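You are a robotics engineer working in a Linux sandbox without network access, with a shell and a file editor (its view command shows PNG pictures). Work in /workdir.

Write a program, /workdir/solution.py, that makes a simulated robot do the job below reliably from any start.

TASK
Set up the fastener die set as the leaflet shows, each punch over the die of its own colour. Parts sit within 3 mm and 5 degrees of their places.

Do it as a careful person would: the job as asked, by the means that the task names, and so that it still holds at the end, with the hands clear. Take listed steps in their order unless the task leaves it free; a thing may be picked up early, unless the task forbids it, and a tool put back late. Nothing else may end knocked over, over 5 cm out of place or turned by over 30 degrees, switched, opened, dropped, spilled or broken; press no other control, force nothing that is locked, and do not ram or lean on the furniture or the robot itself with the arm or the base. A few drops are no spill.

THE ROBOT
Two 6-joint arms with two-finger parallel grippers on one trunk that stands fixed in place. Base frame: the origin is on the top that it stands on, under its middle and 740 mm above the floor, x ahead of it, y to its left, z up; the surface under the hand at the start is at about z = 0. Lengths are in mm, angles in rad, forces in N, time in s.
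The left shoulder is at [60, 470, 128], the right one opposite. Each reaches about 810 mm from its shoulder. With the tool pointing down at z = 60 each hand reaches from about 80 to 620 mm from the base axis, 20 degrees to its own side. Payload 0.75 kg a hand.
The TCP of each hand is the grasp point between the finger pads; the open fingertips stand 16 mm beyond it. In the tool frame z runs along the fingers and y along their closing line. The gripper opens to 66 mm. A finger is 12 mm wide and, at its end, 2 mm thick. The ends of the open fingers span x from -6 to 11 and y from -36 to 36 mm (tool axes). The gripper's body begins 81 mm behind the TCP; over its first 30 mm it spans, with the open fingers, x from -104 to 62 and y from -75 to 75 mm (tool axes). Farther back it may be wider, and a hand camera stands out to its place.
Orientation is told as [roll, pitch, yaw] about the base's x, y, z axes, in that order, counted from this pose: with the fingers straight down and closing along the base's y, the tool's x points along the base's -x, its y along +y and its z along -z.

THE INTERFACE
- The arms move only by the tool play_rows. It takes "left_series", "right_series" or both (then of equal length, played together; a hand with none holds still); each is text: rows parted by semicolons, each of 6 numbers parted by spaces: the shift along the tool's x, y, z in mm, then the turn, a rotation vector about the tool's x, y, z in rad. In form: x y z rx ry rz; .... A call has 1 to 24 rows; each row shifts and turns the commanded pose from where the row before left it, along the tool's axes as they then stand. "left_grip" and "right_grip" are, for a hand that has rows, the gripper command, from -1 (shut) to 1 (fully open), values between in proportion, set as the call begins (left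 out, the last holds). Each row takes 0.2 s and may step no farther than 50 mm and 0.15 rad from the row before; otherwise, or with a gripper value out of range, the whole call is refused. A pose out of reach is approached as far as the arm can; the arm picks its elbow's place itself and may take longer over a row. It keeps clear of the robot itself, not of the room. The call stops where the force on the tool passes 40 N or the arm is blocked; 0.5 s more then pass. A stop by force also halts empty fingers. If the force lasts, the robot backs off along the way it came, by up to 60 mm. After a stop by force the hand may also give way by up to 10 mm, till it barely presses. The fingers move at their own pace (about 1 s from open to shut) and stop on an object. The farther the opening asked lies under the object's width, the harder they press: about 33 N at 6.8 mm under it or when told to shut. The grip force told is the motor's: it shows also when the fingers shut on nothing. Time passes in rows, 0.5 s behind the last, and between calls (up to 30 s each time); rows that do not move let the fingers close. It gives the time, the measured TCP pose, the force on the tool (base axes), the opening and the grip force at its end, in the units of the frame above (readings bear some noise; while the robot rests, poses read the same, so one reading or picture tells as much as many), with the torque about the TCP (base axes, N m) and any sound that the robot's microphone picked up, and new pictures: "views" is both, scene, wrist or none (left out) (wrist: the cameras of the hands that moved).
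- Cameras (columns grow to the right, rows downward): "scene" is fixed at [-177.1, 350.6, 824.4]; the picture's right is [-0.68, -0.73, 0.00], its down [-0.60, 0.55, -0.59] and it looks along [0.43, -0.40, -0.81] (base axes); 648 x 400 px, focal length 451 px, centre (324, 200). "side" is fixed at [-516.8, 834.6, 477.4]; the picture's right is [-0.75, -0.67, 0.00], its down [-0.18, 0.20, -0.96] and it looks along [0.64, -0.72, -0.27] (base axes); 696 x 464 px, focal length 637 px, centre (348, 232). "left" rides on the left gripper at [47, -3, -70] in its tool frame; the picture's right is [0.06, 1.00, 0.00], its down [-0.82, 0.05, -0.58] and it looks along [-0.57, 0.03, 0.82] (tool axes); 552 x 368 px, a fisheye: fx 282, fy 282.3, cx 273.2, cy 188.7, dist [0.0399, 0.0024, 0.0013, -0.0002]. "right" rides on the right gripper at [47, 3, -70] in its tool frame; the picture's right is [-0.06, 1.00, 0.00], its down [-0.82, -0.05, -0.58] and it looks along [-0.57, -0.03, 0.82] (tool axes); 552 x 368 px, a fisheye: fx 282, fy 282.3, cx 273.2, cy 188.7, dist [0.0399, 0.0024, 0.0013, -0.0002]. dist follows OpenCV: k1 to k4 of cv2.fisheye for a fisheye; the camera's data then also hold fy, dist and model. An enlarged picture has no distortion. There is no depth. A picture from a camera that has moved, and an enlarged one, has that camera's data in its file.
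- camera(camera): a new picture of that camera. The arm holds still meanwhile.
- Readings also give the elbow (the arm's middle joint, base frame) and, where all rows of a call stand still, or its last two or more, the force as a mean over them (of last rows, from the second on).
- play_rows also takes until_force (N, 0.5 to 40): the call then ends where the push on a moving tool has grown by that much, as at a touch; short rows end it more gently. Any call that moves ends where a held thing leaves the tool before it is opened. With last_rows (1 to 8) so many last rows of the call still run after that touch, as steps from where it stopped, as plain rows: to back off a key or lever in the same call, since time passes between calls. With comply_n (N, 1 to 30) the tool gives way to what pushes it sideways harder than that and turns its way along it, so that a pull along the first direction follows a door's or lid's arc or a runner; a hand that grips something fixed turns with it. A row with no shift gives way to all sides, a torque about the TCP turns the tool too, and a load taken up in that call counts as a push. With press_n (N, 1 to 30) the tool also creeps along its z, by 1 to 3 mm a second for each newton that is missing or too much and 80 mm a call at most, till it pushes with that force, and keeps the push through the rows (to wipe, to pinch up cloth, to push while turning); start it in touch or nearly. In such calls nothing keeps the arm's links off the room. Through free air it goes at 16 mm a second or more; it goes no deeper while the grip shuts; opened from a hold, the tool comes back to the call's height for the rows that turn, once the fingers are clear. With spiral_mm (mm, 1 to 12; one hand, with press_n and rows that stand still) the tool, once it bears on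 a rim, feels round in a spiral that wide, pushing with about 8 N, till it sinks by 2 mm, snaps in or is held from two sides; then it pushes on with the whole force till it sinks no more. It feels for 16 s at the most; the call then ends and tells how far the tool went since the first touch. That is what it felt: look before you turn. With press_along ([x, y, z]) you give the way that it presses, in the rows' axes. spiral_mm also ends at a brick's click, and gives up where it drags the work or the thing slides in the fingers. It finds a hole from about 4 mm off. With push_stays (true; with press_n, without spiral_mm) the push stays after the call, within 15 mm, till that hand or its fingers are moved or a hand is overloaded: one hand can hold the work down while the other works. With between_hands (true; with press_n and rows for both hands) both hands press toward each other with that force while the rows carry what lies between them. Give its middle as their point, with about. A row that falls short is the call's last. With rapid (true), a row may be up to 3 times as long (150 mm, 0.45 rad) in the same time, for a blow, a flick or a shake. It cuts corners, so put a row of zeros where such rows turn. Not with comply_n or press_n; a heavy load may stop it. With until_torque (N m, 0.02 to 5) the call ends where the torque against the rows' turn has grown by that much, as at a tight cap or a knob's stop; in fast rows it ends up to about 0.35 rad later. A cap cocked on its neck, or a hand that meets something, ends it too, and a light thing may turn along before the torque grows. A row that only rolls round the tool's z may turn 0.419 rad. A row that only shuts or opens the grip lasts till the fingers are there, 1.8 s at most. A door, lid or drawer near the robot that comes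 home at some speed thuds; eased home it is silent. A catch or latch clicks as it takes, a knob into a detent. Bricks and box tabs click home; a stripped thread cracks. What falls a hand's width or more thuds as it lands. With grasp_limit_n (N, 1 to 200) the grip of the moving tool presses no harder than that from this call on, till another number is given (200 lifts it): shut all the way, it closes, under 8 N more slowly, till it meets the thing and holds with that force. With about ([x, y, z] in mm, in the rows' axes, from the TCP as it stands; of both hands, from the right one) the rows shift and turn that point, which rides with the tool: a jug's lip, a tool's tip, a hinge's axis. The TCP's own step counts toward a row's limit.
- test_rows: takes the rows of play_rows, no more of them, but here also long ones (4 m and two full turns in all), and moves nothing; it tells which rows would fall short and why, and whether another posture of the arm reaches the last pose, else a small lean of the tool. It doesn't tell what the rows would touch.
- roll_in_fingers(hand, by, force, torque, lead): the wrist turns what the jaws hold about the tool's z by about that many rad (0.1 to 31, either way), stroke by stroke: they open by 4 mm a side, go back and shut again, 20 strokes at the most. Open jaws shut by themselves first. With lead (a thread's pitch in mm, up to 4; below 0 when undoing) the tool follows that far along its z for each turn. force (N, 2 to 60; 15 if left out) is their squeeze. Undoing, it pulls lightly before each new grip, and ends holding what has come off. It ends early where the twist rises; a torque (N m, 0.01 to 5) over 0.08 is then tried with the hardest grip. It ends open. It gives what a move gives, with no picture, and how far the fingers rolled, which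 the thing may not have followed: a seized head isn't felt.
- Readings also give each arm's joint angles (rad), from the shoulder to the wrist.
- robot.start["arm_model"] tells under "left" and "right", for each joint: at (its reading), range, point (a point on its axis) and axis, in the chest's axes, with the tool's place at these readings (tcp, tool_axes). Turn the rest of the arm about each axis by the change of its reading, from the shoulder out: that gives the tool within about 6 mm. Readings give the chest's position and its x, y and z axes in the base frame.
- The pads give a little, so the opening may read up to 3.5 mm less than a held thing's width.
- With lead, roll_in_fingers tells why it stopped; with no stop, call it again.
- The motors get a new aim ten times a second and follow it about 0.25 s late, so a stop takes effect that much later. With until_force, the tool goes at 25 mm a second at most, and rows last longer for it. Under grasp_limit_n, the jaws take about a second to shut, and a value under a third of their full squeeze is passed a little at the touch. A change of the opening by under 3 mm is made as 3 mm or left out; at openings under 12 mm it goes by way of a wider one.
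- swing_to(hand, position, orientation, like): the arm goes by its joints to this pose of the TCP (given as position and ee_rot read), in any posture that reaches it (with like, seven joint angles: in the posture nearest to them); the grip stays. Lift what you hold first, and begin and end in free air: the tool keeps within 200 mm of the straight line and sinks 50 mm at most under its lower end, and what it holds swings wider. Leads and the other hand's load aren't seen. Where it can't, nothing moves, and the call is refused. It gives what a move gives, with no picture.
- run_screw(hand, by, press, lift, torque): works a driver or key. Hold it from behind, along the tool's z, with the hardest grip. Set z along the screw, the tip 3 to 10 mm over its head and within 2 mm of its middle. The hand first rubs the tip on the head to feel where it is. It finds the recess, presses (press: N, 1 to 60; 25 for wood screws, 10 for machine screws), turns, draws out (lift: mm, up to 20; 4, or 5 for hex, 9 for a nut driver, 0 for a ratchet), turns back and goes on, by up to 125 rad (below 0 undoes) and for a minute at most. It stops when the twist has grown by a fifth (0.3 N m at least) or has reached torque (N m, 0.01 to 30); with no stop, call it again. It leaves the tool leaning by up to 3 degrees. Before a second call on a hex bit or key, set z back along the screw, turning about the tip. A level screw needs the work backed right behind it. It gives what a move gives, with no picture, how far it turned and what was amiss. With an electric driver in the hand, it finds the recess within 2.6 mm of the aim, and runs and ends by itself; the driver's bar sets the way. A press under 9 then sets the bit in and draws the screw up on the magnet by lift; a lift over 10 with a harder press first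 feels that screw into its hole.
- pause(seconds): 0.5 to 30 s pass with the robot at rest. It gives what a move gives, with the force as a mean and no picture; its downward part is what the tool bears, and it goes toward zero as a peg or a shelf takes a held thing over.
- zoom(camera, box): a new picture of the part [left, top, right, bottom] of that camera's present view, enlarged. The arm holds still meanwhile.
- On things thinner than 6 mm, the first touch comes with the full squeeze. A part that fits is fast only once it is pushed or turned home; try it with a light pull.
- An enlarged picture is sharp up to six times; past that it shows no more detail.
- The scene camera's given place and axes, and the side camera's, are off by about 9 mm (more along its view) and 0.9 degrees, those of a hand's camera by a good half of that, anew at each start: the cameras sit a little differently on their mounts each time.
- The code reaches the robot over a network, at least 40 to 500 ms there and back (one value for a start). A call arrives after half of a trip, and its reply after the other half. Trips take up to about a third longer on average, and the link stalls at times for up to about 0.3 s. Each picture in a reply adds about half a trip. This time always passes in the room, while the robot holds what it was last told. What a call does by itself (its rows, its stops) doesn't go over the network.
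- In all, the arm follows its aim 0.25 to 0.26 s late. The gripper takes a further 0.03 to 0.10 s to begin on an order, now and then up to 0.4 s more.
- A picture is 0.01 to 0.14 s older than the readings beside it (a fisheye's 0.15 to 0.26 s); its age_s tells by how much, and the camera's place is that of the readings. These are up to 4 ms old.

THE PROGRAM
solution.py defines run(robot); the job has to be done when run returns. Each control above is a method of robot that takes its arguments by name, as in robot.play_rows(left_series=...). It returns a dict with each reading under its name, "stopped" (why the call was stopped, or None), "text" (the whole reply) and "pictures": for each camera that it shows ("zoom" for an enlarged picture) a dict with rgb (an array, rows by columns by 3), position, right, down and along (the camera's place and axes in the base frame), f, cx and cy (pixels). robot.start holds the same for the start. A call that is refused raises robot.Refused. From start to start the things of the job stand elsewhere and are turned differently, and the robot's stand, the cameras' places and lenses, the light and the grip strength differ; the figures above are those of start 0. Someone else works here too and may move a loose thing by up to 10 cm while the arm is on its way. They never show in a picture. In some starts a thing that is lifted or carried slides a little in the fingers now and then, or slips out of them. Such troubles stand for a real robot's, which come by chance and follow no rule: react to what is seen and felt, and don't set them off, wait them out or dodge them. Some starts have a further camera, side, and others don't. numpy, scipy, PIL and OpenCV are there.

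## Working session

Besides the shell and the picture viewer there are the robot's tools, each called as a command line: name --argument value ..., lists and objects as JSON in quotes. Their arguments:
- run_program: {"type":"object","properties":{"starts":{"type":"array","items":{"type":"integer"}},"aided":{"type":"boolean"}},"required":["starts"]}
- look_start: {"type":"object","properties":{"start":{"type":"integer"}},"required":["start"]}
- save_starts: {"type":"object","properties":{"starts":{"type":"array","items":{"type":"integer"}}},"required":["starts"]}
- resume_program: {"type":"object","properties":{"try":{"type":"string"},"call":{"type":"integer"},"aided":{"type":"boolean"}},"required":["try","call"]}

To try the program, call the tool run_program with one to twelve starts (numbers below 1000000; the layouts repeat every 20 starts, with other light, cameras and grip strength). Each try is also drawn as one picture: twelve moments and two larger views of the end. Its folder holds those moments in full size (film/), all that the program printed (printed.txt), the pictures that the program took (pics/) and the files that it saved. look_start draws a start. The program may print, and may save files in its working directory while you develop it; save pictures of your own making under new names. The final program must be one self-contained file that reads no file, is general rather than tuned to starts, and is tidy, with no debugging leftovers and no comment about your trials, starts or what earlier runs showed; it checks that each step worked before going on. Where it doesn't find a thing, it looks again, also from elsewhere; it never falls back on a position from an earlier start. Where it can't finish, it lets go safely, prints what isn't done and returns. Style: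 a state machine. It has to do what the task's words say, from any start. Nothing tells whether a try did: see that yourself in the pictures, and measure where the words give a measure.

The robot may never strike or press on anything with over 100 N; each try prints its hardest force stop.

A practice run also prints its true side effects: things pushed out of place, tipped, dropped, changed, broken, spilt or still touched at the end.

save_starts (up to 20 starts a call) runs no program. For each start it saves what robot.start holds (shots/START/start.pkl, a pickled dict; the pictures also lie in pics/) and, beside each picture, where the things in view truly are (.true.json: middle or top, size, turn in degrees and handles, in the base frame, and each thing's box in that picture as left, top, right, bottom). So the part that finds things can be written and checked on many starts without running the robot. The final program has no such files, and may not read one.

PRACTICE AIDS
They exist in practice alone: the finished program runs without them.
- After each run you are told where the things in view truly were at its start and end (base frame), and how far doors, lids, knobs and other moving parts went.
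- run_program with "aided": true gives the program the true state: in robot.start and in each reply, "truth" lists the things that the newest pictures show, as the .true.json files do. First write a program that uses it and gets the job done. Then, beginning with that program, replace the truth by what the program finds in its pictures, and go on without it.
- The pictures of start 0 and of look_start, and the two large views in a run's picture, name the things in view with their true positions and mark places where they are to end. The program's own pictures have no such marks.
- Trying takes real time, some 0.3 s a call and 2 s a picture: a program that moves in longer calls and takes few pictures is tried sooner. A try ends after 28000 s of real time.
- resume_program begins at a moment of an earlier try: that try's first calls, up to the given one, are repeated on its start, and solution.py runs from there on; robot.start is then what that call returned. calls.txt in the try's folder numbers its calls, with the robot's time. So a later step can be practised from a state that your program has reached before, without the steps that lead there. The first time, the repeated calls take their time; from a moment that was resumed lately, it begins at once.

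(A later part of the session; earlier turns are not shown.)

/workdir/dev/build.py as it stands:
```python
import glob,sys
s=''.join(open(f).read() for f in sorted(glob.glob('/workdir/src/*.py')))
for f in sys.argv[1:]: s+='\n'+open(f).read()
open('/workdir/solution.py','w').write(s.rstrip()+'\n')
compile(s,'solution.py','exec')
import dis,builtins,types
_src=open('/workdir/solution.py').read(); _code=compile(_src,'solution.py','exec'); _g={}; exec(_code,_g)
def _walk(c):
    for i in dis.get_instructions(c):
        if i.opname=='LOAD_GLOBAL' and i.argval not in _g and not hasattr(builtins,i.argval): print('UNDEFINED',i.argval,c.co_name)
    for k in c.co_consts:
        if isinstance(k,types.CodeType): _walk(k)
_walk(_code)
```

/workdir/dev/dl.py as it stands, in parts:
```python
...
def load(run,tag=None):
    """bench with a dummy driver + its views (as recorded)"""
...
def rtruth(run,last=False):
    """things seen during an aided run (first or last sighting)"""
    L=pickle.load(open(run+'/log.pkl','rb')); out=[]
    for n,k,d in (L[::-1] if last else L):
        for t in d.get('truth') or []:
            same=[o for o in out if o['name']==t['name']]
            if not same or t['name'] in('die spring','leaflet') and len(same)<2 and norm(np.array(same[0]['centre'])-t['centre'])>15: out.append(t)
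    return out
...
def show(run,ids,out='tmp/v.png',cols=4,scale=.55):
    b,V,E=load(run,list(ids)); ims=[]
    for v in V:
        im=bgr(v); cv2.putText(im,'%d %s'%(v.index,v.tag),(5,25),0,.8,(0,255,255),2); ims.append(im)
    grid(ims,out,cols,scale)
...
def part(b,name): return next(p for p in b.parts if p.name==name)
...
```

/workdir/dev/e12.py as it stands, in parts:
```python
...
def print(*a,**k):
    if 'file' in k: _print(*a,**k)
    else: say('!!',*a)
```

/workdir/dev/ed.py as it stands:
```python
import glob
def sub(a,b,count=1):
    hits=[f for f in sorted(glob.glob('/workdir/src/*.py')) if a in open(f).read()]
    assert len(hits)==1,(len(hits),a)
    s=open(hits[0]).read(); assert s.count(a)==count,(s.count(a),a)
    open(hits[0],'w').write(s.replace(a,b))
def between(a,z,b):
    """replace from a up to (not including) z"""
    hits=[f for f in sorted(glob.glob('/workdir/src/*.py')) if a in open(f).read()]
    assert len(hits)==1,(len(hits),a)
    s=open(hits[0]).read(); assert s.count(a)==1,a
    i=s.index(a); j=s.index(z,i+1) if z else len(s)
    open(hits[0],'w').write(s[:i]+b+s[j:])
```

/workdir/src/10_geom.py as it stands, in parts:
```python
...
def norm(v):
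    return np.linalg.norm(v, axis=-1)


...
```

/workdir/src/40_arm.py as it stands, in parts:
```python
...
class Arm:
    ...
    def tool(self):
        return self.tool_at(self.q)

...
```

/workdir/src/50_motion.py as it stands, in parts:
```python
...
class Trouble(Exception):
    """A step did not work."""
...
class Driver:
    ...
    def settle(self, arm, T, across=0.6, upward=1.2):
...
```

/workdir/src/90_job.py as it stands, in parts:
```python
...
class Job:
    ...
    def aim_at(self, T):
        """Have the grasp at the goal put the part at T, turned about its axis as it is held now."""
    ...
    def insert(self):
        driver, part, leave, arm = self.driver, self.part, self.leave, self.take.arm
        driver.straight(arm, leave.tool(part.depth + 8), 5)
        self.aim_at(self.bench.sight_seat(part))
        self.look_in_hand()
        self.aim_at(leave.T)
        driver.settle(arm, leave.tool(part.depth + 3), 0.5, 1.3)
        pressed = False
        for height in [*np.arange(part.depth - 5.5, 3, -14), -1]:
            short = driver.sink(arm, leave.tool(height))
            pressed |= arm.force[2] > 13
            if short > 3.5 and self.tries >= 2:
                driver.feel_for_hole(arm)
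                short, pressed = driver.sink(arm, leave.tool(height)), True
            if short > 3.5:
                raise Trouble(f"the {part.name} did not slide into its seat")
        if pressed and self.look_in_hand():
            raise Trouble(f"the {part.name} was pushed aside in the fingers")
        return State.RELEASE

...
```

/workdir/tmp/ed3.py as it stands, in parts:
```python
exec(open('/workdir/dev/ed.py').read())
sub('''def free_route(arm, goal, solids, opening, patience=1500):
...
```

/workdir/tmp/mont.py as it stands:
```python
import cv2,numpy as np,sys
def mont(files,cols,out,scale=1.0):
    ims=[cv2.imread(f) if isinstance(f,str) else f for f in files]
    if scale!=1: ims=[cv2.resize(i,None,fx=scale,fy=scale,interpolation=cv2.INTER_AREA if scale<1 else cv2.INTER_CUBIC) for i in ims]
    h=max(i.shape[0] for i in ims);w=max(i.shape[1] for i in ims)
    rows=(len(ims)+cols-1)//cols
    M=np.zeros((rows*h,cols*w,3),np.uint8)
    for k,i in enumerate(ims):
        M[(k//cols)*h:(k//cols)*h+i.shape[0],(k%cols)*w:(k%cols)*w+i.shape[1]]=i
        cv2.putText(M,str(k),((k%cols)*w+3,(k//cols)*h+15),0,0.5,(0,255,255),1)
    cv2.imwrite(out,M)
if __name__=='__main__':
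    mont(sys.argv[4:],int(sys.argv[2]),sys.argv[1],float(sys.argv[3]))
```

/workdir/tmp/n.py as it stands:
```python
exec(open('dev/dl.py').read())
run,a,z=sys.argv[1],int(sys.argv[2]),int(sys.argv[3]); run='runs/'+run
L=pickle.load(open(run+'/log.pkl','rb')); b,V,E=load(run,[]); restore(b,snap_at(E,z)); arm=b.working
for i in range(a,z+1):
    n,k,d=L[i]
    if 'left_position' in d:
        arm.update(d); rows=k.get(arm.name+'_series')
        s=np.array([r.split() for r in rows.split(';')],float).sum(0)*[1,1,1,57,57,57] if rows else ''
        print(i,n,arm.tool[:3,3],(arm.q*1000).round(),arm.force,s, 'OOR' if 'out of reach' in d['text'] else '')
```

View /workdir/runs/025_start406/film.png

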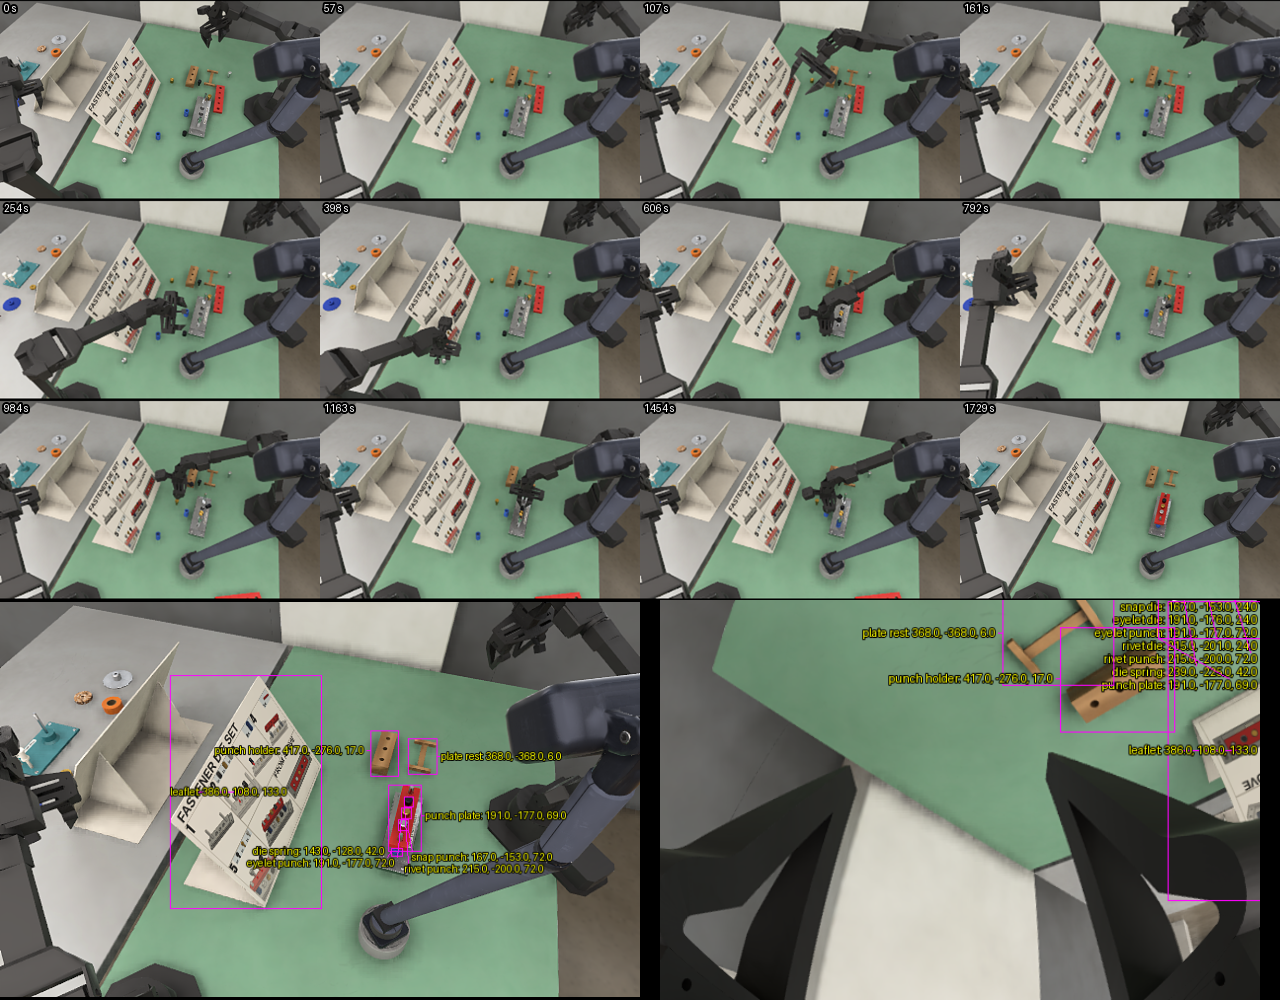

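```bash
cd /workdir && cat > tmp/tt.py <<'EOF'
exec(open('dev/dl.py').read())
for r in sys.argv[1:]:
    ts=[t for t in rtruth(r,True) if t['name'].split()[-1] in ('die','punch','spring','plate')]
    print(r[5:], len(ts), [(t['name'],t['tilt']) for t in ts if t['tilt']>1])
EOF
python tmp/tt.py runs/019* runs/02[02356]*; grep -v "recog\|finish \|learn\|straight\|settle\|  grip" runs/025_start406/say.txt | awk '$1>=378 && $1<=860' | grep -v "== CHOOSE\|== FIND\|== RECO" | cut -c1-120
```

```text
019_start301 9 []
019_start304 9 []
019_start305 9 []
019_start307 9 []
019_start308 9 []
020_start309 9 []
020_start310 9 []
020_start314 9 []
020_start316 9 []
020_start328 9 []
022_start323 9 []
022_start329 9 []
022_start337 9 [('snap die', 90), ('rivet punch', 156), ('punch plate', 7)]
022_start339 9 []
023_start402 9 []
023_start406 9 []
023_start408 9 []
023_start417 9 []
023_start437 9 []
025_start400 9 []
025_start403 9 []
025_start406 9 [('punch plate', 180)]
025_start411 9 []
025_start412 9 []
025_start413 9 []
026_start401 9 []
026_start404 9 []
026_start405 9 []
026_start407 9 []
026_start409 9 []
026_start410 9 []
378   sight rivet die v120 sup 0.81 seen 0.00 [-0.3 -0.4  0.2 -0.3  0.1 -0. ]
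378 == GRASP rivet die t=603 cpu=46
383 == CARRY rivet die t=613 cpu=46
385   sight rivet die v121 sup 0.83 seen 0.00 [0.3 0.  0.2 0.4 0.3 0. ]
388 !! CARRY: the right arm was stopped: stopped in row 4 (right hand): the held thing left the tool; the commanded pose
393 == SURVEY  t=631 cpu=46
499   found rivet die [ 204. -228.   31.] 89 left spring [178.  57.  20.] 179 right spring [ 225. -118.   20.] 0 punch p
499   plan punch plate right beta 5 open 58.0 stop [-120. -110.    7.]
499 == APPROACH punch plate t=755 cpu=100
506   sight punch plate v177 sup 0.81 seen 0.00 [ 0.2 -0.2  0.3 -0.5  0.5  0.1]
506 == GRASP punch plate t=799 cpu=101
514 == CARRY punch plate t=812 cpu=101
516   sight punch plate v178 sup 0.85 seen 0.00 [-0.   0.1 -0.1 -0.4  0.1  0.1]
519 !! CARRY: the right arm was stopped: stopped in row 17 (right hand): the held thing left the tool; the commanded pos
523 == SURVEY  t=830 cpu=102
568   found rivet die [ 204. -228.   31.] 89 left spring [178.  57.  20.] 179 right spring [ 225. -118.   20.] 0 punch p
568   plan eyelet punch right beta -5 open 35.0 stop [ 300. -110.   19.]
568 == APPROACH eyelet punch t=914 cpu=120
576   sight eyelet punch v194 sup 0.89 seen 0.00 [-0.3 -0.6 -0.4 -0.3 -0.1  0. ]
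576 == GRASP eyelet punch t=943 cpu=121
581 == CARRY eyelet punch t=952 cpu=121
583   sight eyelet punch v195 sup 0.84 seen 0.00 [ 0.1  0.2  0.5 -0.2  0.3  0. ]
587   sight eyelet punch v196 sup 0.90 seen 0.00 [-0.2 -0.   0.2 -0.  -0.1 -0. ]
587 == SET_DOWN eyelet punch t=960 cpu=122
589 == RELEASE eyelet punch t=965 cpu=122
594   sight eyelet punch v197 sup 0.84 seen 0.00 [-0.2  0.6 -0.5 -0.1  0.1 -0. ]
594   plan rivet die right beta -59 open 26.0 stop [280. -10.  10.]
594 == APPROACH rivet die t=971 cpu=134
599   sight rivet die v198 sup 0.85 seen 0.00 [-0.2  0.1  0.1  0.3 -0.  -0. ]
599 == GRASP rivet die t=993 cpu=134
605 == CARRY rivet die t=1004 cpu=134
607   sight rivet die v199 sup 0.89 seen 0.00 [ 0.1 -0.8 -0.2 -0.4 -0.   0.4]
613   sight rivet die v200 sup 0.91 seen 0.00 [ 0.1  0.4  0.3 -0.   0.   0. ]
613 == SET_DOWN rivet die t=1021 cpu=135
615 == RELEASE rivet die t=1026 cpu=136
620   sight rivet die v201 sup 0.80 seen 0.00 [ 0.8  2.8 -0.6 -0.  -0.2  0.2]
620   plan rivet die left beta 45 open 36.0 stop [280. -10.  12.]
620 == APPROACH rivet die t=1032 cpu=148
628   sight rivet die v202 sup 0.83 seen 0.00 [-0.4 -1.2 -0.9  0.   0.2 -0.1]
628 == GRASP rivet die t=1061 cpu=148
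633 == CARRY rivet die t=1071 cpu=148
635   sight rivet die v203 sup 0.91 seen 0.00 [ 0.1  0.1  0.6  0.  -0.   0.2]
640   sight rivet die v204 sup 0.92 seen 0.00 [ 0.7 -0.1 -0.1 -0.  -0.2 -0. ]
640 == SET_DOWN rivet die t=1084 cpu=149
642 == RELEASE rivet die t=1089 cpu=149
648   sight rivet die v206 sup 0.77 seen 0.00 [ 0.3  0.7 -1.   0.   0.4 -0. ]
648   plan rivet die right beta 0 open 36.0 stop None
648 == APPROACH rivet die t=1095 cpu=150
656   sight rivet die v208 sup 0.72 seen 0.00 [-0.   1.4 -0.2 -0.1 -0.2  0. ]
656 == GRASP rivet die t=1114 cpu=151
667 == CARRY rivet die t=1132 cpu=151
669   sight rivet die v209 sup 0.82 seen 0.00 [ 0.2 -0.2  0.6  0.  -0.1 -0. ]
673   sight rivet die v210 sup 0.81 seen 0.00 [ 0.1  0.6  0.3  0.2 -0.1 -0. ]
673 == INSERT rivet die t=1141 cpu=152
676   seat v211 [-0.2 -0.1  0.  -0.1 -0.2  0. ]
677   sight rivet die v212 sup 0.79 seen 0.00 [-0.2 -0.  -0.1 -0.   0.1  0. ]
689 !! INSERT: the rivet die did not slide into its seat
694 == SURVEY  t=1172 cpu=152
776   found rivet die [ 209. -197.   28.] 57 left spring [178.  57.  20.] 179 right spring [ 225. -118.   20.] 0 punch p
776   plan rivet die right beta -35 open 36.0 stop [180. -10.  12.]
776 == APPROACH rivet die t=1281 cpu=190
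782   sight rivet die v251 sup 0.76 seen 0.00 [-0.1  0.3  0.2 -0.2 -0.4  0.3]
782 == GRASP rivet die t=1319 cpu=190
787 == CARRY rivet die t=1329 cpu=190
789   sight rivet die v252 sup 0.85 seen 0.00 [ 0.3 -0.   0.3  0.3 -0.1  0.4]
794   sight rivet die v253 sup 0.88 seen 0.00 [-0.4  0.1  0.3  0.2  0.1  0. ]
794 == SET_DOWN rivet die t=1339 cpu=191
796 == RELEASE rivet die t=1344 cpu=191
801   sight rivet die v254 sup 0.91 seen 0.00 [ 0.9  0.3 -0.3 -0.2  0.   0. ]
801   plan rivet die right beta 0 open 36.0 stop None
801 == APPROACH rivet die t=1350 cpu=192
805   sight rivet die v255 sup 0.83 seen 0.00 [ 0.3  0.2 -0.4  0.1  0.1 -0. ]
805 == GRASP rivet die t=1357 cpu=193
810 == CARRY rivet die t=1367 cpu=193
812   sight rivet die v256 sup 0.83 seen 0.00 [-0.1  0.   0.6 -0.  -0.1 -0. ]
817   sight rivet die v257 sup 0.80 seen 0.00 [-0.   0.1 -0.1  0.  -0.   0. ]
817 == INSERT rivet die t=1378 cpu=193
820   seat v258 [-0.3  0.1 -0.1  0.  -0.3  0. ]
823   sight rivet die v261 sup 0.78 seen 0.00 [-0.2  0.1 -0.   0.   0.1  0. ]
826 == RELEASE rivet die t=1389 cpu=195
831   sight rivet die v262 sup 0.81 seen 0.00 [ 0.1  0.4 -0.4  0.4  0.5  0. ]
831   plan left spring right beta -9 open 37.6 stop None
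831 == APPROACH left spring t=1394 cpu=196
835   sight left spring v263 sup 0.83 seen 0.00 [-0.8  0.1 -0.3  0.3  0.1  0. ]
835 == GRASP left spring t=1403 cpu=196
840 == CARRY left spring t=1413 cpu=196
842   sight left spring v264 sup 0.88 seen 0.00 [ 0.2 -0.   0.5  0.5 -0.1 -0. ]
846   sight left spring v265 sup 0.93 seen 0.00 [-0.2 -0.5 -0.1  0.2  0.1 -0. ]
846 == INSERT left spring t=1419 cpu=197
849   seat v266 [-0.5 -0.2  0.1  0.  -0.   0.1]
850   sight left spring v267 sup 0.94 seen 0.00 [-0.2  0.3  0.1  0.  -0.1 -0. ]
857 == RELEASE left spring t=1438 cpu=197
```

```bash
cd /workdir && awk '$1>=656 && $1<=694' runs/025_start406/say.txt | cut -c1-120; grep "sight punch plate" runs/025_start406/say.txt | cut -c1-50; grep -o "punch plate \[[^]]*\] [0-9]*" runs/025_start406/say.txt; python tmp/n.py 025_start406 516 520 | cut -c1-60
```

```text
656   sight rivet die v208 sup 0.72 seen 0.00 [-0.   1.4 -0.2 -0.1 -0.2  0. ]
656 == GRASP rivet die t=1114 cpu=151
657   straight z=51.3 [ 0.9 -1.7 -1.2 -0.4 -0.4  0.2] F [ 0.  -1.1  2.3]
658   settle [-0.6 -1.6 -1.4 -0.4  0.  -0.1] F [ 0.7 -0.5 -2.7]
659   straight z=27.3 [-0.5  0.9  0.5 -0.1  0.2  0.1] F [-0.4  1.9  2.5]
664   settle [ 0.6 -0.2 -1.   0.   0.1 -0. ] F [ 3.9  8.8 -3.2]
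666   grip 0 18.7
667   straight z=71.0 [ 0.1  0.3 -2.2 -0.1  0.1  0. ] F [ 0.   0.9 -4. ]
667 == CARRY rivet die t=1132 cpu=151
669   sight rivet die v209 sup 0.82 seen 0.00 [ 0.2 -0.2  0.6  0.  -0.1 -0. ]
673   sight rivet die v210 sup 0.81 seen 0.00 [ 0.1  0.6  0.3  0.2 -0.1 -0. ]
673 == INSERT rivet die t=1141 cpu=152
674   straight z=56.6 [ 0.7  0.3  1.4  0.  -0.1  0.1] F [1.4 0.9 2.4]
676   seat v211 [-0.2 -0.1  0.  -0.1 -0.2  0. ]
677   sight rivet die v212 sup 0.79 seen 0.00 [-0.2 -0.  -0.1 -0.   0.1  0. ]
678   straight z=51.5 [ 1.2  0.7  0.6  0.3 -0.3 -0. ] F [0.9 0.5 1.3]
685   settle [ 0.7 -0.3 -0.7 -0.  -0.2 -0.3] F [ 0.6 -2.3  6.4]
686   straight z=43.0 [ 0.7 -0.4  7.7  0.3 -0.4 -0.3] F [-0.7 -5.5 24.3]
687   straight z=43.0 [ 1.2 -0.7  7.7  0.3 -0.4 -0.3] F [ 0.  -6.9 24.6]
688   straight z=43.0 [ 1.6 -1.1  7.7  0.4 -0.4 -0.3] F [-1.5 -8.9 22.3]
689   straight z=43.0 [ 2.1 -1.4  7.7  0.3 -0.5 -0.1] F [-1.7 -9.7 22.4]
689 !! INSERT: the rivet die did not slide into its seat
689 == RECOVER rivet die t=1162 cpu=152
693   grip 26.0 26.0
694   straight z=146.2 [ 1.2 -0.7  4.6  0.1 -0.4  0.1] F [-0.1  0.  -4.7]
694 == SURVEY  t=1172 cpu=152
506   sight punch plate v177 sup 0.81 seen 0.00 [ 
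516   sight punch plate v178 sup 0.85 seen 0.00 [-
911   sight punch plate v278 sup 0.84 seen 0.00 [-
918   sight punch plate v279 sup 0.83 seen 0.00 [-
923   sight punch plate v280 sup 0.82 seen 0.00 [ 
927   sight punch plate v282 sup 0.83 seen 0.00 [-
936   sight punch plate v283 sup 0.83 seen 0.00 [-
punch plate [ 230. -316.    6.] 1
punch plate [ 230. -316.    6.] 1
punch plate [ 230. -316.    6.] 1
punch plate [-198.  -90.    7.] 0
punch plate [-198.  -90.    7.] 0
517 swing_to [ 232.55 -322.43   61.22] [ 586. -258. 2442.  1
518 play_rows [ 328.55 -254.34  230.56] [ 495. -101. 1697.  
519 play_rows [-148.58 -144.28  278.36] [1834.  -71. 1599.  
520 pause [-148.58 -144.28  278.36] [1834.  -71. 1599.  621.
```

```bash
cd /workdir && python - <<'EOF'
exec(open('dev/dl.py').read())
L=pickle.load(open('runs/025_start406/log.pkl','rb'))
for i in range(676,695):
    n,k,d=L[i]
    print(i,n,d.get('t'),d.get('right_position'),d.get('right_opening'),d.get('right_grip_force'),d.get('right_force'),[(t['centre'],t['tilt']) for t in d.get('truth') or [] if t['name']=='rivet die'], [l for l in d['text'].split('\n') if 'sound' in l.lower() or 'heard' in l.lower()])
show('runs/025_start406',[177,278,211,212],cols=2,scale=.6)
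EOF
```

```text
676 zoom None None None None None [([216.0, -200.0, 44.0], 0)] []
677 zoom None None None None None [([216.0, -200.0, 44.0], 0)] []
678 play_rows 1146.2 [215.6, -203.8, 53.6] 18.7 26.9 [0.9, 0.5, 1.3] [([216.0, -200.0, 38.0], 1)] []
679 play_rows 1147.4 [214.2, -205.7, 52.9] 18.7 26.4 [0.5, -0.3, 1.8] [([215.0, -202.0, 37.0], 1)] []
680 play_rows 1148.6 [215.1, -204.5, 52.2] 19.2 0.2 [1.9, -0.3, 2.2] [([212.0, -198.0, 29.0], 53)] []
681 play_rows 1149.8 [215.1, -204.7, 52.3] 16.1 26.8 [1.1, -1.7, 7.6] [([212.0, -198.0, 29.0], 56)] []
682 play_rows 1151.0 [215.1, -204.8, 52.3] 16.1 27.5 [2.3, -1.0, 4.6] [([212.0, -198.0, 29.0], 56)] []
683 play_rows 1152.2 [215.1, -204.8, 52.3] 16.1 27.3 [1.6, -2.0, 6.4] [([212.0, -198.0, 29.0], 56)] []
684 play_rows 1153.5 [215.1, -204.8, 52.3] 16.1 26.4 [0.6, -0.9, 6.0] [([212.0, -198.0, 29.0], 56)] []
685 play_rows 1154.7 [215.1, -204.8, 52.3] 16.1 26.7 [0.6, -2.3, 6.4] [([212.0, -198.0, 29.0], 56)] []
686 play_rows 1156.5 [215.1, -204.9, 52.2] 16.1 27.1 [-0.7, -5.5, 24.3] [([212.0, -198.0, 29.0], 56)] []
687 play_rows 1158.5 [215.1, -204.9, 52.2] 16.1 26.6 [0.0, -6.9, 24.6] [([212.0, -198.0, 29.0], 56)] []
688 play_rows 1160.5 [215.0, -204.9, 52.2] 16.1 27.1 [-1.5, -8.9, 22.3] [([212.0, -198.0, 29.0], 56)] []
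689 play_rows 1162.7 [215.0, -204.9, 52.2] 16.1 27.1 [-1.7, -9.7, 22.4] [([212.0, -198.0, 29.0], 56)] []
690 pause 1163.8 [215.0, -204.9, 52.2] 16.1 27.1 [-1.8, -9.4, 23.2] [([212.0, -198.0, 29.0], 56)] []
691 swing_to 1165.1 [218.5, -206.1, 56.9] 0.0 20.8 [1.3, 1.3, 1.7] [([212.0, -197.0, 30.0], 62)] []
692 play_rows 1166.5 [218.2, -208.5, 57.6] 26.0 0.1 [0.0, 0.5, -3.4] [([212.0, -198.0, 29.0], 58)] []
693 pause 1167.5 [218.2, -208.5, 57.6] 26.0 0.0 [-0.5, 0.9, -3.1] [([212.0, -198.0, 29.0], 58)] []
694 play_rows 1172.0 [218.1, -208.4, 152.0] 26.0 0.1 [-0.1, 0.0, -4.7] [([212.0, -198.0, 29.0], 58)] []
```

View /workdir/tmp/v.png

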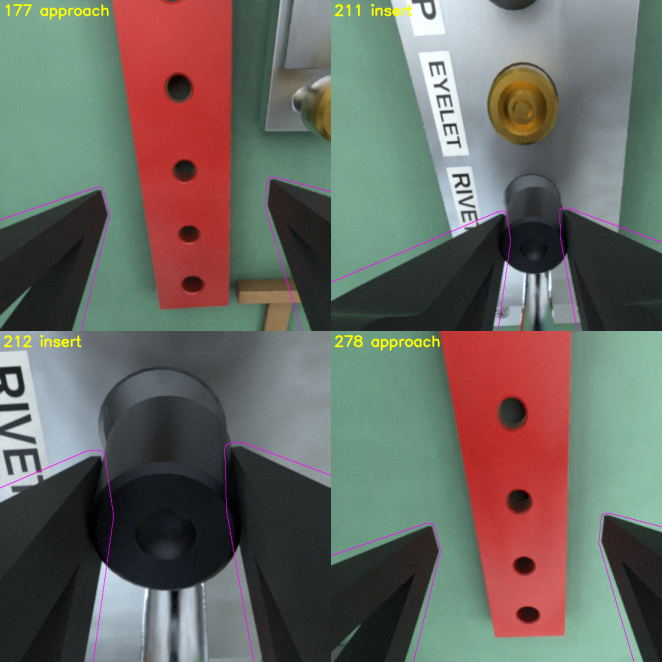

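```bash
cd /workdir && cat > tmp/ed4.py <<'EOF'
exec(open('/workdir/dev/ed.py').read())
sub('''        self.aim_at(leave.T)
        driver.settle(arm, leave.tool(part.depth + 3), 0.5, 1.3)
        pressed = False
        for height in [*np.arange(part.depth - 5.5, 3, -14), -1]:
''','''        self.aim_at(leave.T)
        opening, pressed = arm.opening, False
        driver.settle(arm, leave.tool(part.depth + 3), 0.5, 1.3)
        for height in [*np.arange(part.depth - 5.5, 3, -14), -1]:
            if arm.opening < opening - 2:
                raise Trouble(f"the {part.name} has slipped in the fingers")
''')
EOF
python tmp/ed4.py; python dev/build.py dev/log.py dev/e9.py
```

```text
(no output)
```

run_program --starts '[414,415,416,418,419,428]' --aided true

```text
start 414: the program ran to its end; ended at 1321 s after 832 calls; force stops 0; side effects: none; picture: runs/027_start414/film.png
truly, at the start (base frame, mm): snap die middle [297.0, -111.0, 12.0], turned -49.0 degrees; snap punch middle [523.0, -306.0, 19.0], turned -62.0 degrees; eyelet die middle [206.0, -31.0, 12.0], turned -17.0 degrees; eyelet punch middle [212.0, -341.0, 19.0], turned 10.0 degrees; rivet die middle [335.0, -198.0, 12.0], turned 41.0 degrees; rivet punch middle [447.0, -423.0, 19.0], turned 132.0 degrees; die spring middle [80.0, 140.0, 20.0], turned -139.0 degrees; die spring middle [-127.0, 93.0, 20.0], turned 75.0 degrees; punch plate middle [297.0, -402.0, 16.0], turned 59.0 degrees; plate rest middle [341.0, -395.0, 6.0], turned -36.0 degrees; punch holder middle [417.0, -276.0, 17.0], turned -45.0 degrees; leaflet middle [673.0, 305.0, 133.0], turned 135.0 degrees; leaflet middle [367.0, 118.0, 133.0], turned -46.0 degrees; reel cheek middle [693.0, 608.0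, 9.0], turned 135.0 degrees
truly, at the end (base frame, mm): snap die middle [167.0, -152.0, 24.0], turned 27.0 degrees; snap punch middle [167.0, -152.0, 72.0], turned 62.0 degrees; eyelet die middle [191.0, -177.0, 24.0], turned -112.0 degrees; eyelet punch middle [191.0, -176.0, 72.0], turned -35.0 degrees; rivet die middle [215.0, -200.0, 24.0], turned -56.0 degrees; rivet punch middle [215.0, -200.0, 72.0], turned -110.0 degrees; die spring middle [143.0, -128.0, 42.0], turned 106.0 degrees; die spring middle [240.0, -225.0, 42.0], turned -121.0 degrees; punch plate middle [191.0, -176.0, 69.0], turned 135.0 degrees; plate rest middle [342.0, -398.0, 6.0], turned -36.0 degrees; punch holder middle [417.0, -276.0, 17.0], turned -45.0 degrees; leaflet middle [367.0, 118.0, 133.0], turned -46.0 degrees
CARRY: the right arm was stopped: stopped in row 5 (right hand): the held thing left the tool; the commanded pose is now the measured one
INSERT: the right spring did not slide into its seat
INSERT: the right spring did not slide into its seat
APPROACH: the punch plate is not where it was
CARRY: the right arm was stopped: stopped in row 8 (right hand): the held thing left the tool; the commanded pose is now the measured one
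The die set is set up.

start 415: the program ran to its end; ended at 1216 s after 681 calls; force stops 0; side effects: none; picture: runs/027_start415/film.png
truly, at the start (base frame, mm): snap die middle [206.0, 301.0, 12.0], turned 158.0 degrees; snap punch middle [261.0, -334.0, 9.0], turned -45.0 degrees; eyelet die middle [7.0, 195.0, 12.0], turned 149.0 degrees; eyelet punch middle [215.0, 75.0, 31.0], turned 147.0 degrees; rivet die middle [271.0, -81.0, 12.0], turned 53.0 degrees; rivet punch middle [146.0, -156.0, 19.0], turned -114.0 degrees; die spring middle [259.0, 137.0, 20.0], turned -47.0 degrees; die spring middle [272.0, -6.0, 20.0], turned -172.0 degrees; punch plate middle [201.0, -250.0, 19.0], turned -94.0 degrees; punch holder middle [337.0, -197.0, 17.0], turned -98.0 degrees; leaflet middle [533.0, -15.0, 133.0], turned -91.0 degrees; plate rest middle [201.0, -250.0, 6.0], turned -94.0 degrees
truly, at the end (base frame, mm): snap die middle [210.0, 74.0, 24.0], turned -66.0 degrees; snap punch middle [210.0, 74.0, 72.0], turned 104.0 degrees; eyelet die middle [210.0, 40.0, 24.0], turned -165.0 degrees; eyelet punch middle [210.0, 40.0, 72.0], turned 132.0 degrees; rivet die middle [210.0, 6.0, 24.0], turned -44.0 degrees; rivet punch middle [210.0, 7.0, 72.0], turned -100.0 degrees; die spring middle [210.0, 108.0, 42.0], turned 21.0 degrees; die spring middle [210.0, -28.0, 42.0], turned -81.0 degrees; punch plate middle [210.0, 40.0, 69.0], turned 90.0 degrees; plate rest middle [201.0, -250.0, 6.0], turned -94.0 degrees; punch holder middle [337.0, -197.0, 17.0], turned -98.0 degrees
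The die set is set up.

start 416: the program ran to its end; ended at 1177 s after 708 calls; force stops 0; side effects: none; picture: runs/027_start416/film.png
truly, at the start (base frame, mm): snap die middle [207.0, 240.0, 12.0], turned -91.0 degrees; snap punch middle [404.0, -4.0, 19.0], turned 154.0 degrees; eyelet die middle [399.0, -80.0, 12.0], turned 138.0 degrees; eyelet punch middle [398.0, -181.0, 19.0], turned 113.0 degrees; rivet die middle [399.0, 75.0, 12.0], turned 120.0 degrees; rivet punch middle [456.0, -131.0, 19.0], turned 115.0 degrees; die spring middle [148.0, 271.0, 20.0], turned 164.0 degrees; die spring middle [150.0, 11.0, 20.0], turned 128.0 degrees; punch plate middle [116.0, -243.0, 13.0], turned -153.0 degrees; plate rest middle [231.0, -234.0, 6.0], turned -52.0 degrees; punch holder middle [400.0, -290.0, 17.0], turned -90.0 degrees; leaflet middle [616.0, -26.0, 133.0], turned -97.0 degrees
truly, at the end (base frame, mm): snap die middle [310.0, -26.0, 24.0], turned 59.0 degrees; snap punch middle [310.0, -27.0, 72.0], turned -142.0 degrees; eyelet die middle [310.0, -60.0, 24.0], turned 106.0 degrees; eyelet punch middle [310.0, -61.0, 72.0], turned -83.0 degrees; rivet die middle [310.0, -94.0, 24.0], turned -72.0 degrees; rivet punch middle [310.0, -95.0, 72.0], turned 159.0 degrees; die spring middle [310.0, 8.0, 42.0], turned -22.0 degrees; die spring middle [310.0, -128.0, 42.0], turned 95.0 degrees; punch plate middle [310.0, -60.0, 69.0], turned -90.0 degrees; punch holder middle [400.0, -290.0, 17.0], turned -90.0 degrees; plate rest middle [231.0, -234.0, 6.0], turned -52.0 degrees
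CARRY: the right arm was stopped: stopped in row 11 (right hand): the held thing left the tool; the commanded pose is now the measured one
The die set is set up.

start 418: the program ran to its end; ended at 1070 s after 626 calls; force stops 0; side effects: none; picture: runs/027_start418/film.png
truly, at the start (base frame, mm): snap die middle [379.0, 127.0, 12.0], turned 87.0 degrees; snap punch middle [456.0, -20.0, 19.0], turned 57.0 degrees; eyelet die middle [257.0, 200.0, 12.0], turned -6.0 degrees; eyelet punch middle [485.0, -197.0, 19.0], turned -82.0 degrees; rivet die middle [490.0, -134.0, 12.0], turned 120.0 degrees; rivet punch middle [302.0, -207.0, 19.0], turned 121.0 degrees; die spring middle [472.0, 43.0, 20.0], turned 101.0 degrees; die spring middle [247.0, 151.0, 20.0], turned -67.0 degrees; punch plate middle [164.0, -216.0, 19.0], turned -71.0 degrees; punch holder middle [400.0, -290.0, 17.0], turned -90.0 degrees; plate rest middle [175.0, -192.0, 6.0], turned -53.0 degrees; leaflet middle [645.0, -39.0, 133.0], turned -89.0 degrees
truly, at the end (base frame, mm): snap die middle [310.0, -26.0, 24.0], turned 123.0 degrees; snap punch middle [310.0, -26.0, 72.0], turned 65.0 degrees; eyelet die middle [310.0, -60.0, 24.0], turned -134.0 degrees; eyelet punch middle [310.0, -60.0, 72.0], turned -21.0 degrees; rivet die middle [310.0, -94.0, 24.0], turned -7.0 degrees; rivet punch middle [310.0, -94.0, 72.0], turned 128.0 degrees; die spring middle [310.0, 8.0, 42.0], turned 89.0 degrees; die spring middle [310.0, -128.0, 42.0], turned 49.0 degrees; punch plate middle [310.0, -60.0, 69.0], turned -90.0 degrees; punch holder middle [400.0, -290.0, 17.0], turned -90.0 degrees; plate rest middle [176.0, -192.0, 6.0], turned -53.0 degrees
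APPROACH: the snap die is not where it was
The die set is set up.

start 419: the program ran to its end; ended at 1033 s after 618 calls; force stops 0; side effects: none; picture: runs/027_start419/film.png
truly, at the start (base frame, mm): snap die middle [260.0, 36.0, 12.0], turned 154.0 degrees; snap punch middle [146.0, -293.0, 24.0], turned -56.0 degrees; eyelet die middle [302.0, 9.0, 12.0], turned -131.0 degrees; eyelet punch middle [177.0, -352.0, 19.0], turned 43.0 degrees; rivet die middle [27.0, -215.0, 12.0], turned 120.0 degrees; rivet punch middle [322.0, -191.0, 19.0], turned -168.0 degrees; die spring middle [290.0, 146.0, 20.0], turned -170.0 degrees; die spring middle [268.0, 205.0, 20.0], turned 26.0 degrees; punch plate middle [252.0, -127.0, 7.0], turned 90.0 degrees; leaflet middle [487.0, -67.0, 133.0], turned -86.0 degrees; punch holder middle [250.0, -340.0, 17.0], turned -90.0 degrees; plate rest middle [141.0, -308.0, 6.0], turned -90.0 degrees
truly, at the end (base frame, mm): snap die middle [160.0, -76.0, 24.0], turned -176.0 degrees; snap punch middle [160.0, -76.0, 72.0], turned -39.0 degrees; eyelet die middle [160.0, -110.0, 24.0], turned -71.0 degrees; eyelet punch middle [160.0, -110.0, 72.0], turned 92.0 degrees; rivet die middle [160.0, -144.0, 24.0], turned -73.0 degrees; rivet punch middle [159.0, -144.0, 72.0], turned -130.0 degrees; die spring middle [160.0, -178.0, 42.0], turned 45.0 degrees; die spring middle [160.0, -42.0, 42.0], turned -2.0 degrees; punch plate middle [160.0, -110.0, 69.0], turned -90.0 degrees; punch holder middle [250.0, -340.0, 17.0], turned -90.0 degrees; plate rest middle [141.0, -308.0, 6.0], turned -90.0 degrees
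INSERT: the punch plate did not slide into its seat
The die set is set up.

start 428: the program ran to its end; ended at 2176 s after 1233 calls; force stops 0; side effects: none; picture: runs/027_start428/film.png
truly, at the start (base frame, mm): snap die middle [34.0, 100.0, 12.0], turned 111.0 degrees; snap punch middle [53.0, -350.0, 19.0], turned -123.0 degrees; eyelet die middle [284.0, 34.0, 12.0], turned 146.0 degrees; eyelet punch middle [110.0, 23.0, 31.0], turned 100.0 degrees; rivet die middle [163.0, 244.0, 12.0], turned -13.0 degrees; rivet punch middle [181.0, -4.0, 19.0], turned -22.0 degrees; die spring middle [163.0, 168.0, 20.0], turned -33.0 degrees; die spring middle [-47.0, 163.0, 20.0], turned 10.0 degrees; punch plate middle [69.0, -119.0, 18.0], turned -19.0 degrees; punch holder middle [200.0, -240.0, 17.0], turned -90.0 degrees; leaflet middle [434.0, -83.0, 133.0], turned -96.0 degrees
truly, at the end (base frame, mm): snap die middle [110.0, 24.0, 24.0], turned -90.0 degrees; snap punch middle [110.0, 24.0, 72.0], turned 157.0 degrees; eyelet die middle [110.0, -10.0, 24.0], turned 150.0 degrees; eyelet punch middle [110.0, -10.0, 72.0], turned -132.0 degrees; rivet die middle [110.0, -44.0, 24.0], turned -44.0 degrees; rivet punch middle [110.0, -44.0, 72.0], turned -11.0 degrees; die spring middle [110.0, -78.0, 42.0], turned -158.0 degrees; die spring middle [110.0, 57.0, 42.0], turned 120.0 degrees; punch plate middle [110.0, -10.0, 69.0], turned 90.0 degrees; punch holder middle [200.0, -240.0, 17.0], turned -90.0 degrees; plate rest middle [100.0, -270.0, 6.0], turned -90.0 degrees
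APPROACH: the left spring is not where it was
No way was found to bring the punch plate to its seat.
No way was found to bring the snap punch to its seat.
No way was found to bring the snap punch to its seat.
GRASP: something holds the right hand back
GRASP: something holds the right hand back
No way was found to bring the snap punch to its seat.
CARRY: the right arm was stopped: stopped in row 10 (right hand): the held thing left the tool; the commanded pose is now the measured one
The snap punch is not in its seat any more.
The die set is set up.
```

```bash
cd /workdir; python tmp/tt.py runs/027*
```

```text
027_start414 9 []
027_start415 9 []
027_start416 9 []
027_start418 9 []
027_start419 9 []
027_start428 9 []
```

```bash
cd /workdir && grep -v "recog\|finish \|learn" runs/027_start428/say.txt | tail -32 | cut -c1-130; echo; grep -v "recog\|finish \|learn" runs/027_start414/say.txt | awk '/INSERT right spring/{f=1} /RELEASE right spring/{f=0} f' | cut -c1-110 | head -60
```

```text
1186   found snap punch [ 50. 161.   9.] 78 ['punch holder', 'plate rest']
1186 == CHOOSE  t=2080 cpu=167
1186   plan snap punch left beta 55 open 35.0 stop None
1186 == APPROACH snap punch t=2080 cpu=179
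1191   sight snap punch v362 sup 0.75 seen 0.00 [-0.2 -0.1 -0.1 -0.  -0.   0. ]
1191 == GRASP snap punch t=2105 cpu=180
1192   straight z=45.5 [ 0.2 -0.5 -0.7  0.2 -0.  -0.1] F [-0.5 -0.2  3.7]
1192   settle [ 0.2 -0.5 -0.7  0.2 -0.  -0.1] F [-0.5 -0.2  3.7]
1193   straight z=21.5 [ 0.3  0.3  0.7 -0.1 -0.   0.1] F [ 1.1 -0.7  3.9]
1193   settle [ 0.3  0.3  0.7 -0.1 -0.   0.1] F [ 1.1 -0.7  3.9]
1195   grip 0 17.6
1196   straight z=67.1 [-1.3 -0.  -1.1  0.5 -0.2 -0.3] F [-0.6 -0.2 -5.1]
1196 == CARRY snap punch t=2116 cpu=180
1198   sight snap punch v363 sup 0.81 seen 0.00 [ 0.1 -0.1 -0.3  0.1 -0.   0.2]
1203   sight snap punch v364 sup 0.86 seen 0.00 [ 0.2 -0.4  0.2 -0.   0.1 -0. ]
1203 == INSERT snap punch t=2129 cpu=180
1204   straight z=118.9 [ 1.4  0.6 -1.4 -0.3 -0.4  0. ] F [ 1.1 -1.6  3.5]
1206   seat v365 [ 0.3  0.6  0.3 -0.1  0.3  0.1]
1207   sight snap punch v366 sup 0.86 seen 0.00 [ 0.3  0.3 -0.1  0.   0.2 -0. ]
1209   settle [-0.2  0.1 -0.6 -0.1  0.3 -0.1] F [-1.5  4.   1.1]
1210   straight z=105.6 [-0.3 -0.3 -1.  -0.2  0.2  0.1] F [ 2.6 -3.3  3. ]
1211   straight z=91.6 [-0.4 -0.4 -0.1 -0.2  0.3  0. ] F [0.9 0.4 2.7]
1212   straight z=86.6 [-0.  -0.4  0.6 -0.2  0.3 -0.1] F [ 1.  -1.4  3.2]
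1212 == RELEASE snap punch t=2143 cpu=181
1214   grip 29.0 28.8
1215   straight z=136.1 [ 0.6 -0.2 -4.2  0.6  0.2  0. ] F [ 0.   1.2 -5.3]
1217   sight snap punch v367 sup 0.95 seen 0.00 [-0.6 -0.7  0.   0.2 -0.1 -0. ]
1217 == CHOOSE  t=2150 cpu=181
1217 == VERIFY  t=2150 cpu=181
1229 == CHOOSE  t=2169 cpu=182
1229 == FINISH  t=2169 cpu=182
1231 !! The die set is set up.

458 == INSERT right spring t=756 cpu=51
459   straight z=134.9 [-2.3 -1.9 -0.9 -0.3  0.2  0.2] F [2.  0.9 2.4]
461   seat v132 [-0.4 -0.  -0.  -0.1 -0.   0.1]
462   sight right spring v133 sup 0.89 seen 0.00 [-0.  -0.1  0.8  0.3  0.5  0. ]
463   straight z=129.8 [ 0.5 -0.7 -0.7 -0.1  0.2 -0.1] F [ 7.   3.2 -1.1]
466   settle [-0.1 -0.3 -0.9 -0.3 -0.1  0.1] F [ 4.2  2.  -1.6]
467   straight z=121.3 [1.  1.1 6.1 0.4 0.2 0. ] F [ 0.4 -2.9 13.6]
468   straight z=121.3 [ 1.5  2.4  6.   0.8  0.  -0.1] F [ 4.3  0.  13.9]
469   straight z=121.3 [ 1.7  3.8  6.   1.  -0.1 -0.1] F [ 4.4  0.6 15.6]
470   straight z=121.3 [ 1.5  3.7  6.2  1.3 -0.2 -0.1] F [ 3.6  0.5 15.6]
470 !! INSERT: the right spring did not slide into its seat
470 == RECOVER right spring t=773 cpu=51
473   straight z=150.0 [ 0.8  0.1 -1.9 -0.1 -0.  -0.1] F [ 0.6 -0.3 -4.9]
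473 == CARRY right spring t=776 cpu=51
475   sight right spring v134 sup 0.88 seen 0.00 [-0.2  0.2  0.1  0.2  0.5  0. ]
479   sight right spring v135 sup 0.84 seen 0.00 [-0.2 -0.1  0.4 -0.1  0.3 -0. ]
479 == INSERT right spring t=782 cpu=51
480   straight z=134.7 [ 0.3  1.2 -0.4  0.1 -0.   0.2] F [ 0.1 -0.5  2.4]
482   seat v136 [-0.3 -0.1  0.3 -0.1  0.   0.1]
483   sight right spring v137 sup 0.85 seen 0.00 [-0.1 -0.1 -0.1 -0.   0.4 -0. ]
484   straight z=129.8 [-0.1  1.2  0.8  0.1  0.1  0.1] F [5.5 3.  0.2]
488   settle [-0.3  0.1  0.3  0.2 -0.1 -0.1] F [ 5.4  4.8 -0.9]
489   straight z=121.3 [ 0.1  0.6  6.5  0.4 -0.1  0.1] F [ 1.4 -1.6 13.8]
490   straight z=121.3 [ 0.6  0.1  6.3  1.   0.1 -0.2] F [ 1.5  1.6 12.6]
491   straight z=121.3 [ 0.8 -0.1  6.2  0.6  0.3 -0.7] F [ 1.4 -3.4 13.7]
492   straight z=121.3 [ 0.8 -0.1  6.2  0.8  0.3 -0.6] F [ 1.8 -3.7 12.7]
492 !! INSERT: the right spring did not slide into its seat
492 == RECOVER right spring t=800 cpu=51
495   straight z=150.0 [-0.5 -0.5  0.5  0.   0.2  0.2] F [-0.1 -0.3 -4.5]
495 == CARRY right spring t=804 cpu=51
497   sight right spring v138 sup 0.85 seen 0.00 [ 0.2  0.  -0.4 -0.   0.1  0. ]
501   sight right spring v139 sup 0.86 seen 0.00 [ 0.2  0.2 -0.  -0.  -0.2 -0. ]
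501 == INSERT right spring t=809 cpu=52
502   straight z=134.9 [-0.3 -0.1  1.3 -0.   0.2 -0. ] F [ 1.  -0.2  3.8]
504   seat v140 [-0.4 -0.1  0.  -0.  -0.2  0.1]
505   sight right spring v141 sup 0.85 seen 0.00 [ 0.1 -0.4  0.2 -0.  -0.4  0. ]
506   straight z=129.7 [ 1.3  0.6  0.7 -0.1 -0.2 -0.2] F [-0.1  0.9  2.8]
511   settle [ 0.3  0.1 -0.5  0.3  0.1 -0. ] F [ 4.6  2.7 -0.3]
512   straight z=121.2 [-1.6  1.2  0.   0.2  0.4  0.4] F [-0.2  1.9  3.2]
513   straight z=107.2 [-1.6  1.1  1.9  0.4  0.5  0.1] F [-0.3 -0.9  7.6]
514   straight z=93.2 [-1.2  0.4  1.6  0.5  0.5  0.1] F [-0.5  2.3  4.2]
515   straight z=79.2 [-0.7  0.6  0.1  0.2  0.1  0.7] F [-0.1  0.6  3.5]
516   straight z=65.2 [-1.   0.5 -0.3  0.3  0.1  0.1] F [0.6 2.1 2.7]
517   straight z=52.7 [-0.7  0.7  1.5  0.4  0.3  0.2] F [ 0.3 -0.1  6.2]
```

```bash
cd /workdir && grep "==\|!!\|plan\|  found" runs/027_start428/say.txt | awk '$1>=690' | grep -v "CHOOSE\|FIND_PARTS\|RECOVER\|APPROACH" | cut -c1-120; python - <<'EOF'
exec(open('dev/dl.py').read())
L=pickle.load(open('runs/027_start428/log.pkl','rb')); last={}
for i in range(800,len(L)):
    n,k,d=L[i]
    for t in d.get('truth') or []:
        if t['name']=='snap punch':
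            if 'c' not in last or norm(np.array(last['c'])-t['centre'])>25: print(i,n,t['centre'],t['tilt']); last['c']=t['centre']
EOF
```

```text
719   found snap punch [  57. -350.   19.] 0 eyelet punch [240. -31.  19.] 0 rivet punch [221. -90.  19.] 0 ['punch hold
719 !! No way was found to bring the snap punch to its seat.
719 == SURVEY snap punch t=1275 cpu=88
759   found snap punch [  57. -350.   19.] 0 eyelet punch [240. -31.  19.] 0 rivet punch [221. -90.  19.] 0 ['punch hold
759   plan snap punch right beta 40 open 25.0 stop [ -80. -110.   19.]
764 == GRASP snap punch t=1356 cpu=95
771 !! GRASP: something holds the right hand back
775 == SURVEY  t=1377 cpu=95
816   found snap punch [  57. -351.   19.] 0 eyelet punch [240. -31.  19.] 0 rivet punch [221. -90.  19.] 0 ['punch hold
816   plan snap punch right beta 40 open 35.0 stop [ -80. -110.   19.]
820 == GRASP snap punch t=1449 cpu=103
828 !! GRASP: something holds the right hand back
833 == SURVEY  t=1471 cpu=103
880   found snap punch [  57. -351.   18.] 0 eyelet punch [240. -31.  19.] 0 rivet punch [221. -90.  19.] 0 ['punch hold
880 !! No way was found to bring the snap punch to its seat.
880 == SURVEY snap punch t=1550 cpu=109
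917   found snap punch [  57. -350.   19.] 0 eyelet punch [240. -31.  19.] 0 rivet punch [221. -90.  19.] 0 ['punch hold
917   plan snap punch right beta 40 open 35.0 stop [ -80. -110.   19.]
921 == GRASP snap punch t=1617 cpu=117
929 == CARRY snap punch t=1631 cpu=117
936 == SET_DOWN snap punch t=1643 cpu=118
941 == RELEASE snap punch t=1652 cpu=118
946   plan snap punch right beta 0 open 35.0 stop None
950 == GRASP snap punch t=1666 cpu=120
955 == CARRY snap punch t=1677 cpu=120
963 == INSERT snap punch t=1694 cpu=121
978 == RELEASE snap punch t=1717 cpu=121
983   plan eyelet punch right beta 0 open 35.0 stop None
987 == GRASP eyelet punch t=1731 cpu=123
994 == CARRY eyelet punch t=1746 cpu=123
998 !! CARRY: the right arm was stopped: stopped in row 10 (right hand): the held thing left the tool; the commanded pos
1003 == SURVEY  t=1759 cpu=123
1055   found eyelet punch [263. -25.   8.] 79 rivet punch [221. -90.  19.] 0 ['punch holder', 'plate rest']
1055   plan eyelet punch right beta 55 open 35.0 stop None
1061 == GRASP eyelet punch t=1875 cpu=151
1069 == CARRY eyelet punch t=1891 cpu=152
1077 == INSERT eyelet punch t=1908 cpu=152
1090 == RELEASE eyelet punch t=1929 cpu=152
1095   plan rivet punch right beta 0 open 35.0 stop None
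1100 == GRASP rivet punch t=1947 cpu=154
1105 == CARRY rivet punch t=1958 cpu=154
1111 == INSERT rivet punch t=1966 cpu=155
1121 == RELEASE rivet punch t=1982 cpu=155
1126 == VERIFY  t=1990 cpu=156
1138 !! The snap punch is not in its seat any more.
1138 == SURVEY  t=2008 cpu=156
1186   found snap punch [ 50. 161.   9.] 78 ['punch holder', 'plate rest']
1186   plan snap punch left beta 55 open 35.0 stop None
1191 == GRASP snap punch t=2105 cpu=180
1196 == CARRY snap punch t=2116 cpu=180
1203 == INSERT snap punch t=2129 cpu=180
1212 == RELEASE snap punch t=2143 cpu=181
1217 == VERIFY  t=2150 cpu=181
1229 == FINISH  t=2169 cpu=182
1231 !! The die set is set up.
800 zoom [53.0, -350.0, 19.0] 0
929 play_rows [52.0, -328.0, 60.0] 1
933 play_rows [-84.0, -113.0, 97.0] 0
934 play_rows [-85.0, -114.0, 62.0] 0
937 play_rows [-86.0, -110.0, 25.0] 0
955 play_rows [-83.0, -110.0, 62.0] 1
959 play_rows [146.0, -67.0, 134.0] 2
960 play_rows [109.0, 24.0, 118.0] 1
976 play_rows [110.0, 23.0, 87.0] 0
1087 play_rows [90.0, -1.0, 84.0] 77
1088 play_rows [14.0, 131.0, 9.0] 78
1089 play_rows [46.0, 161.0, 9.0] 78
1196 play_rows [45.0, 161.0, 52.0] 78
1200 play_rows [81.0, 50.0, 119.0] 16
1201 play_rows [113.0, 22.0, 119.0] 0
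1210 play_rows [110.0, 25.0, 90.0] 1
```

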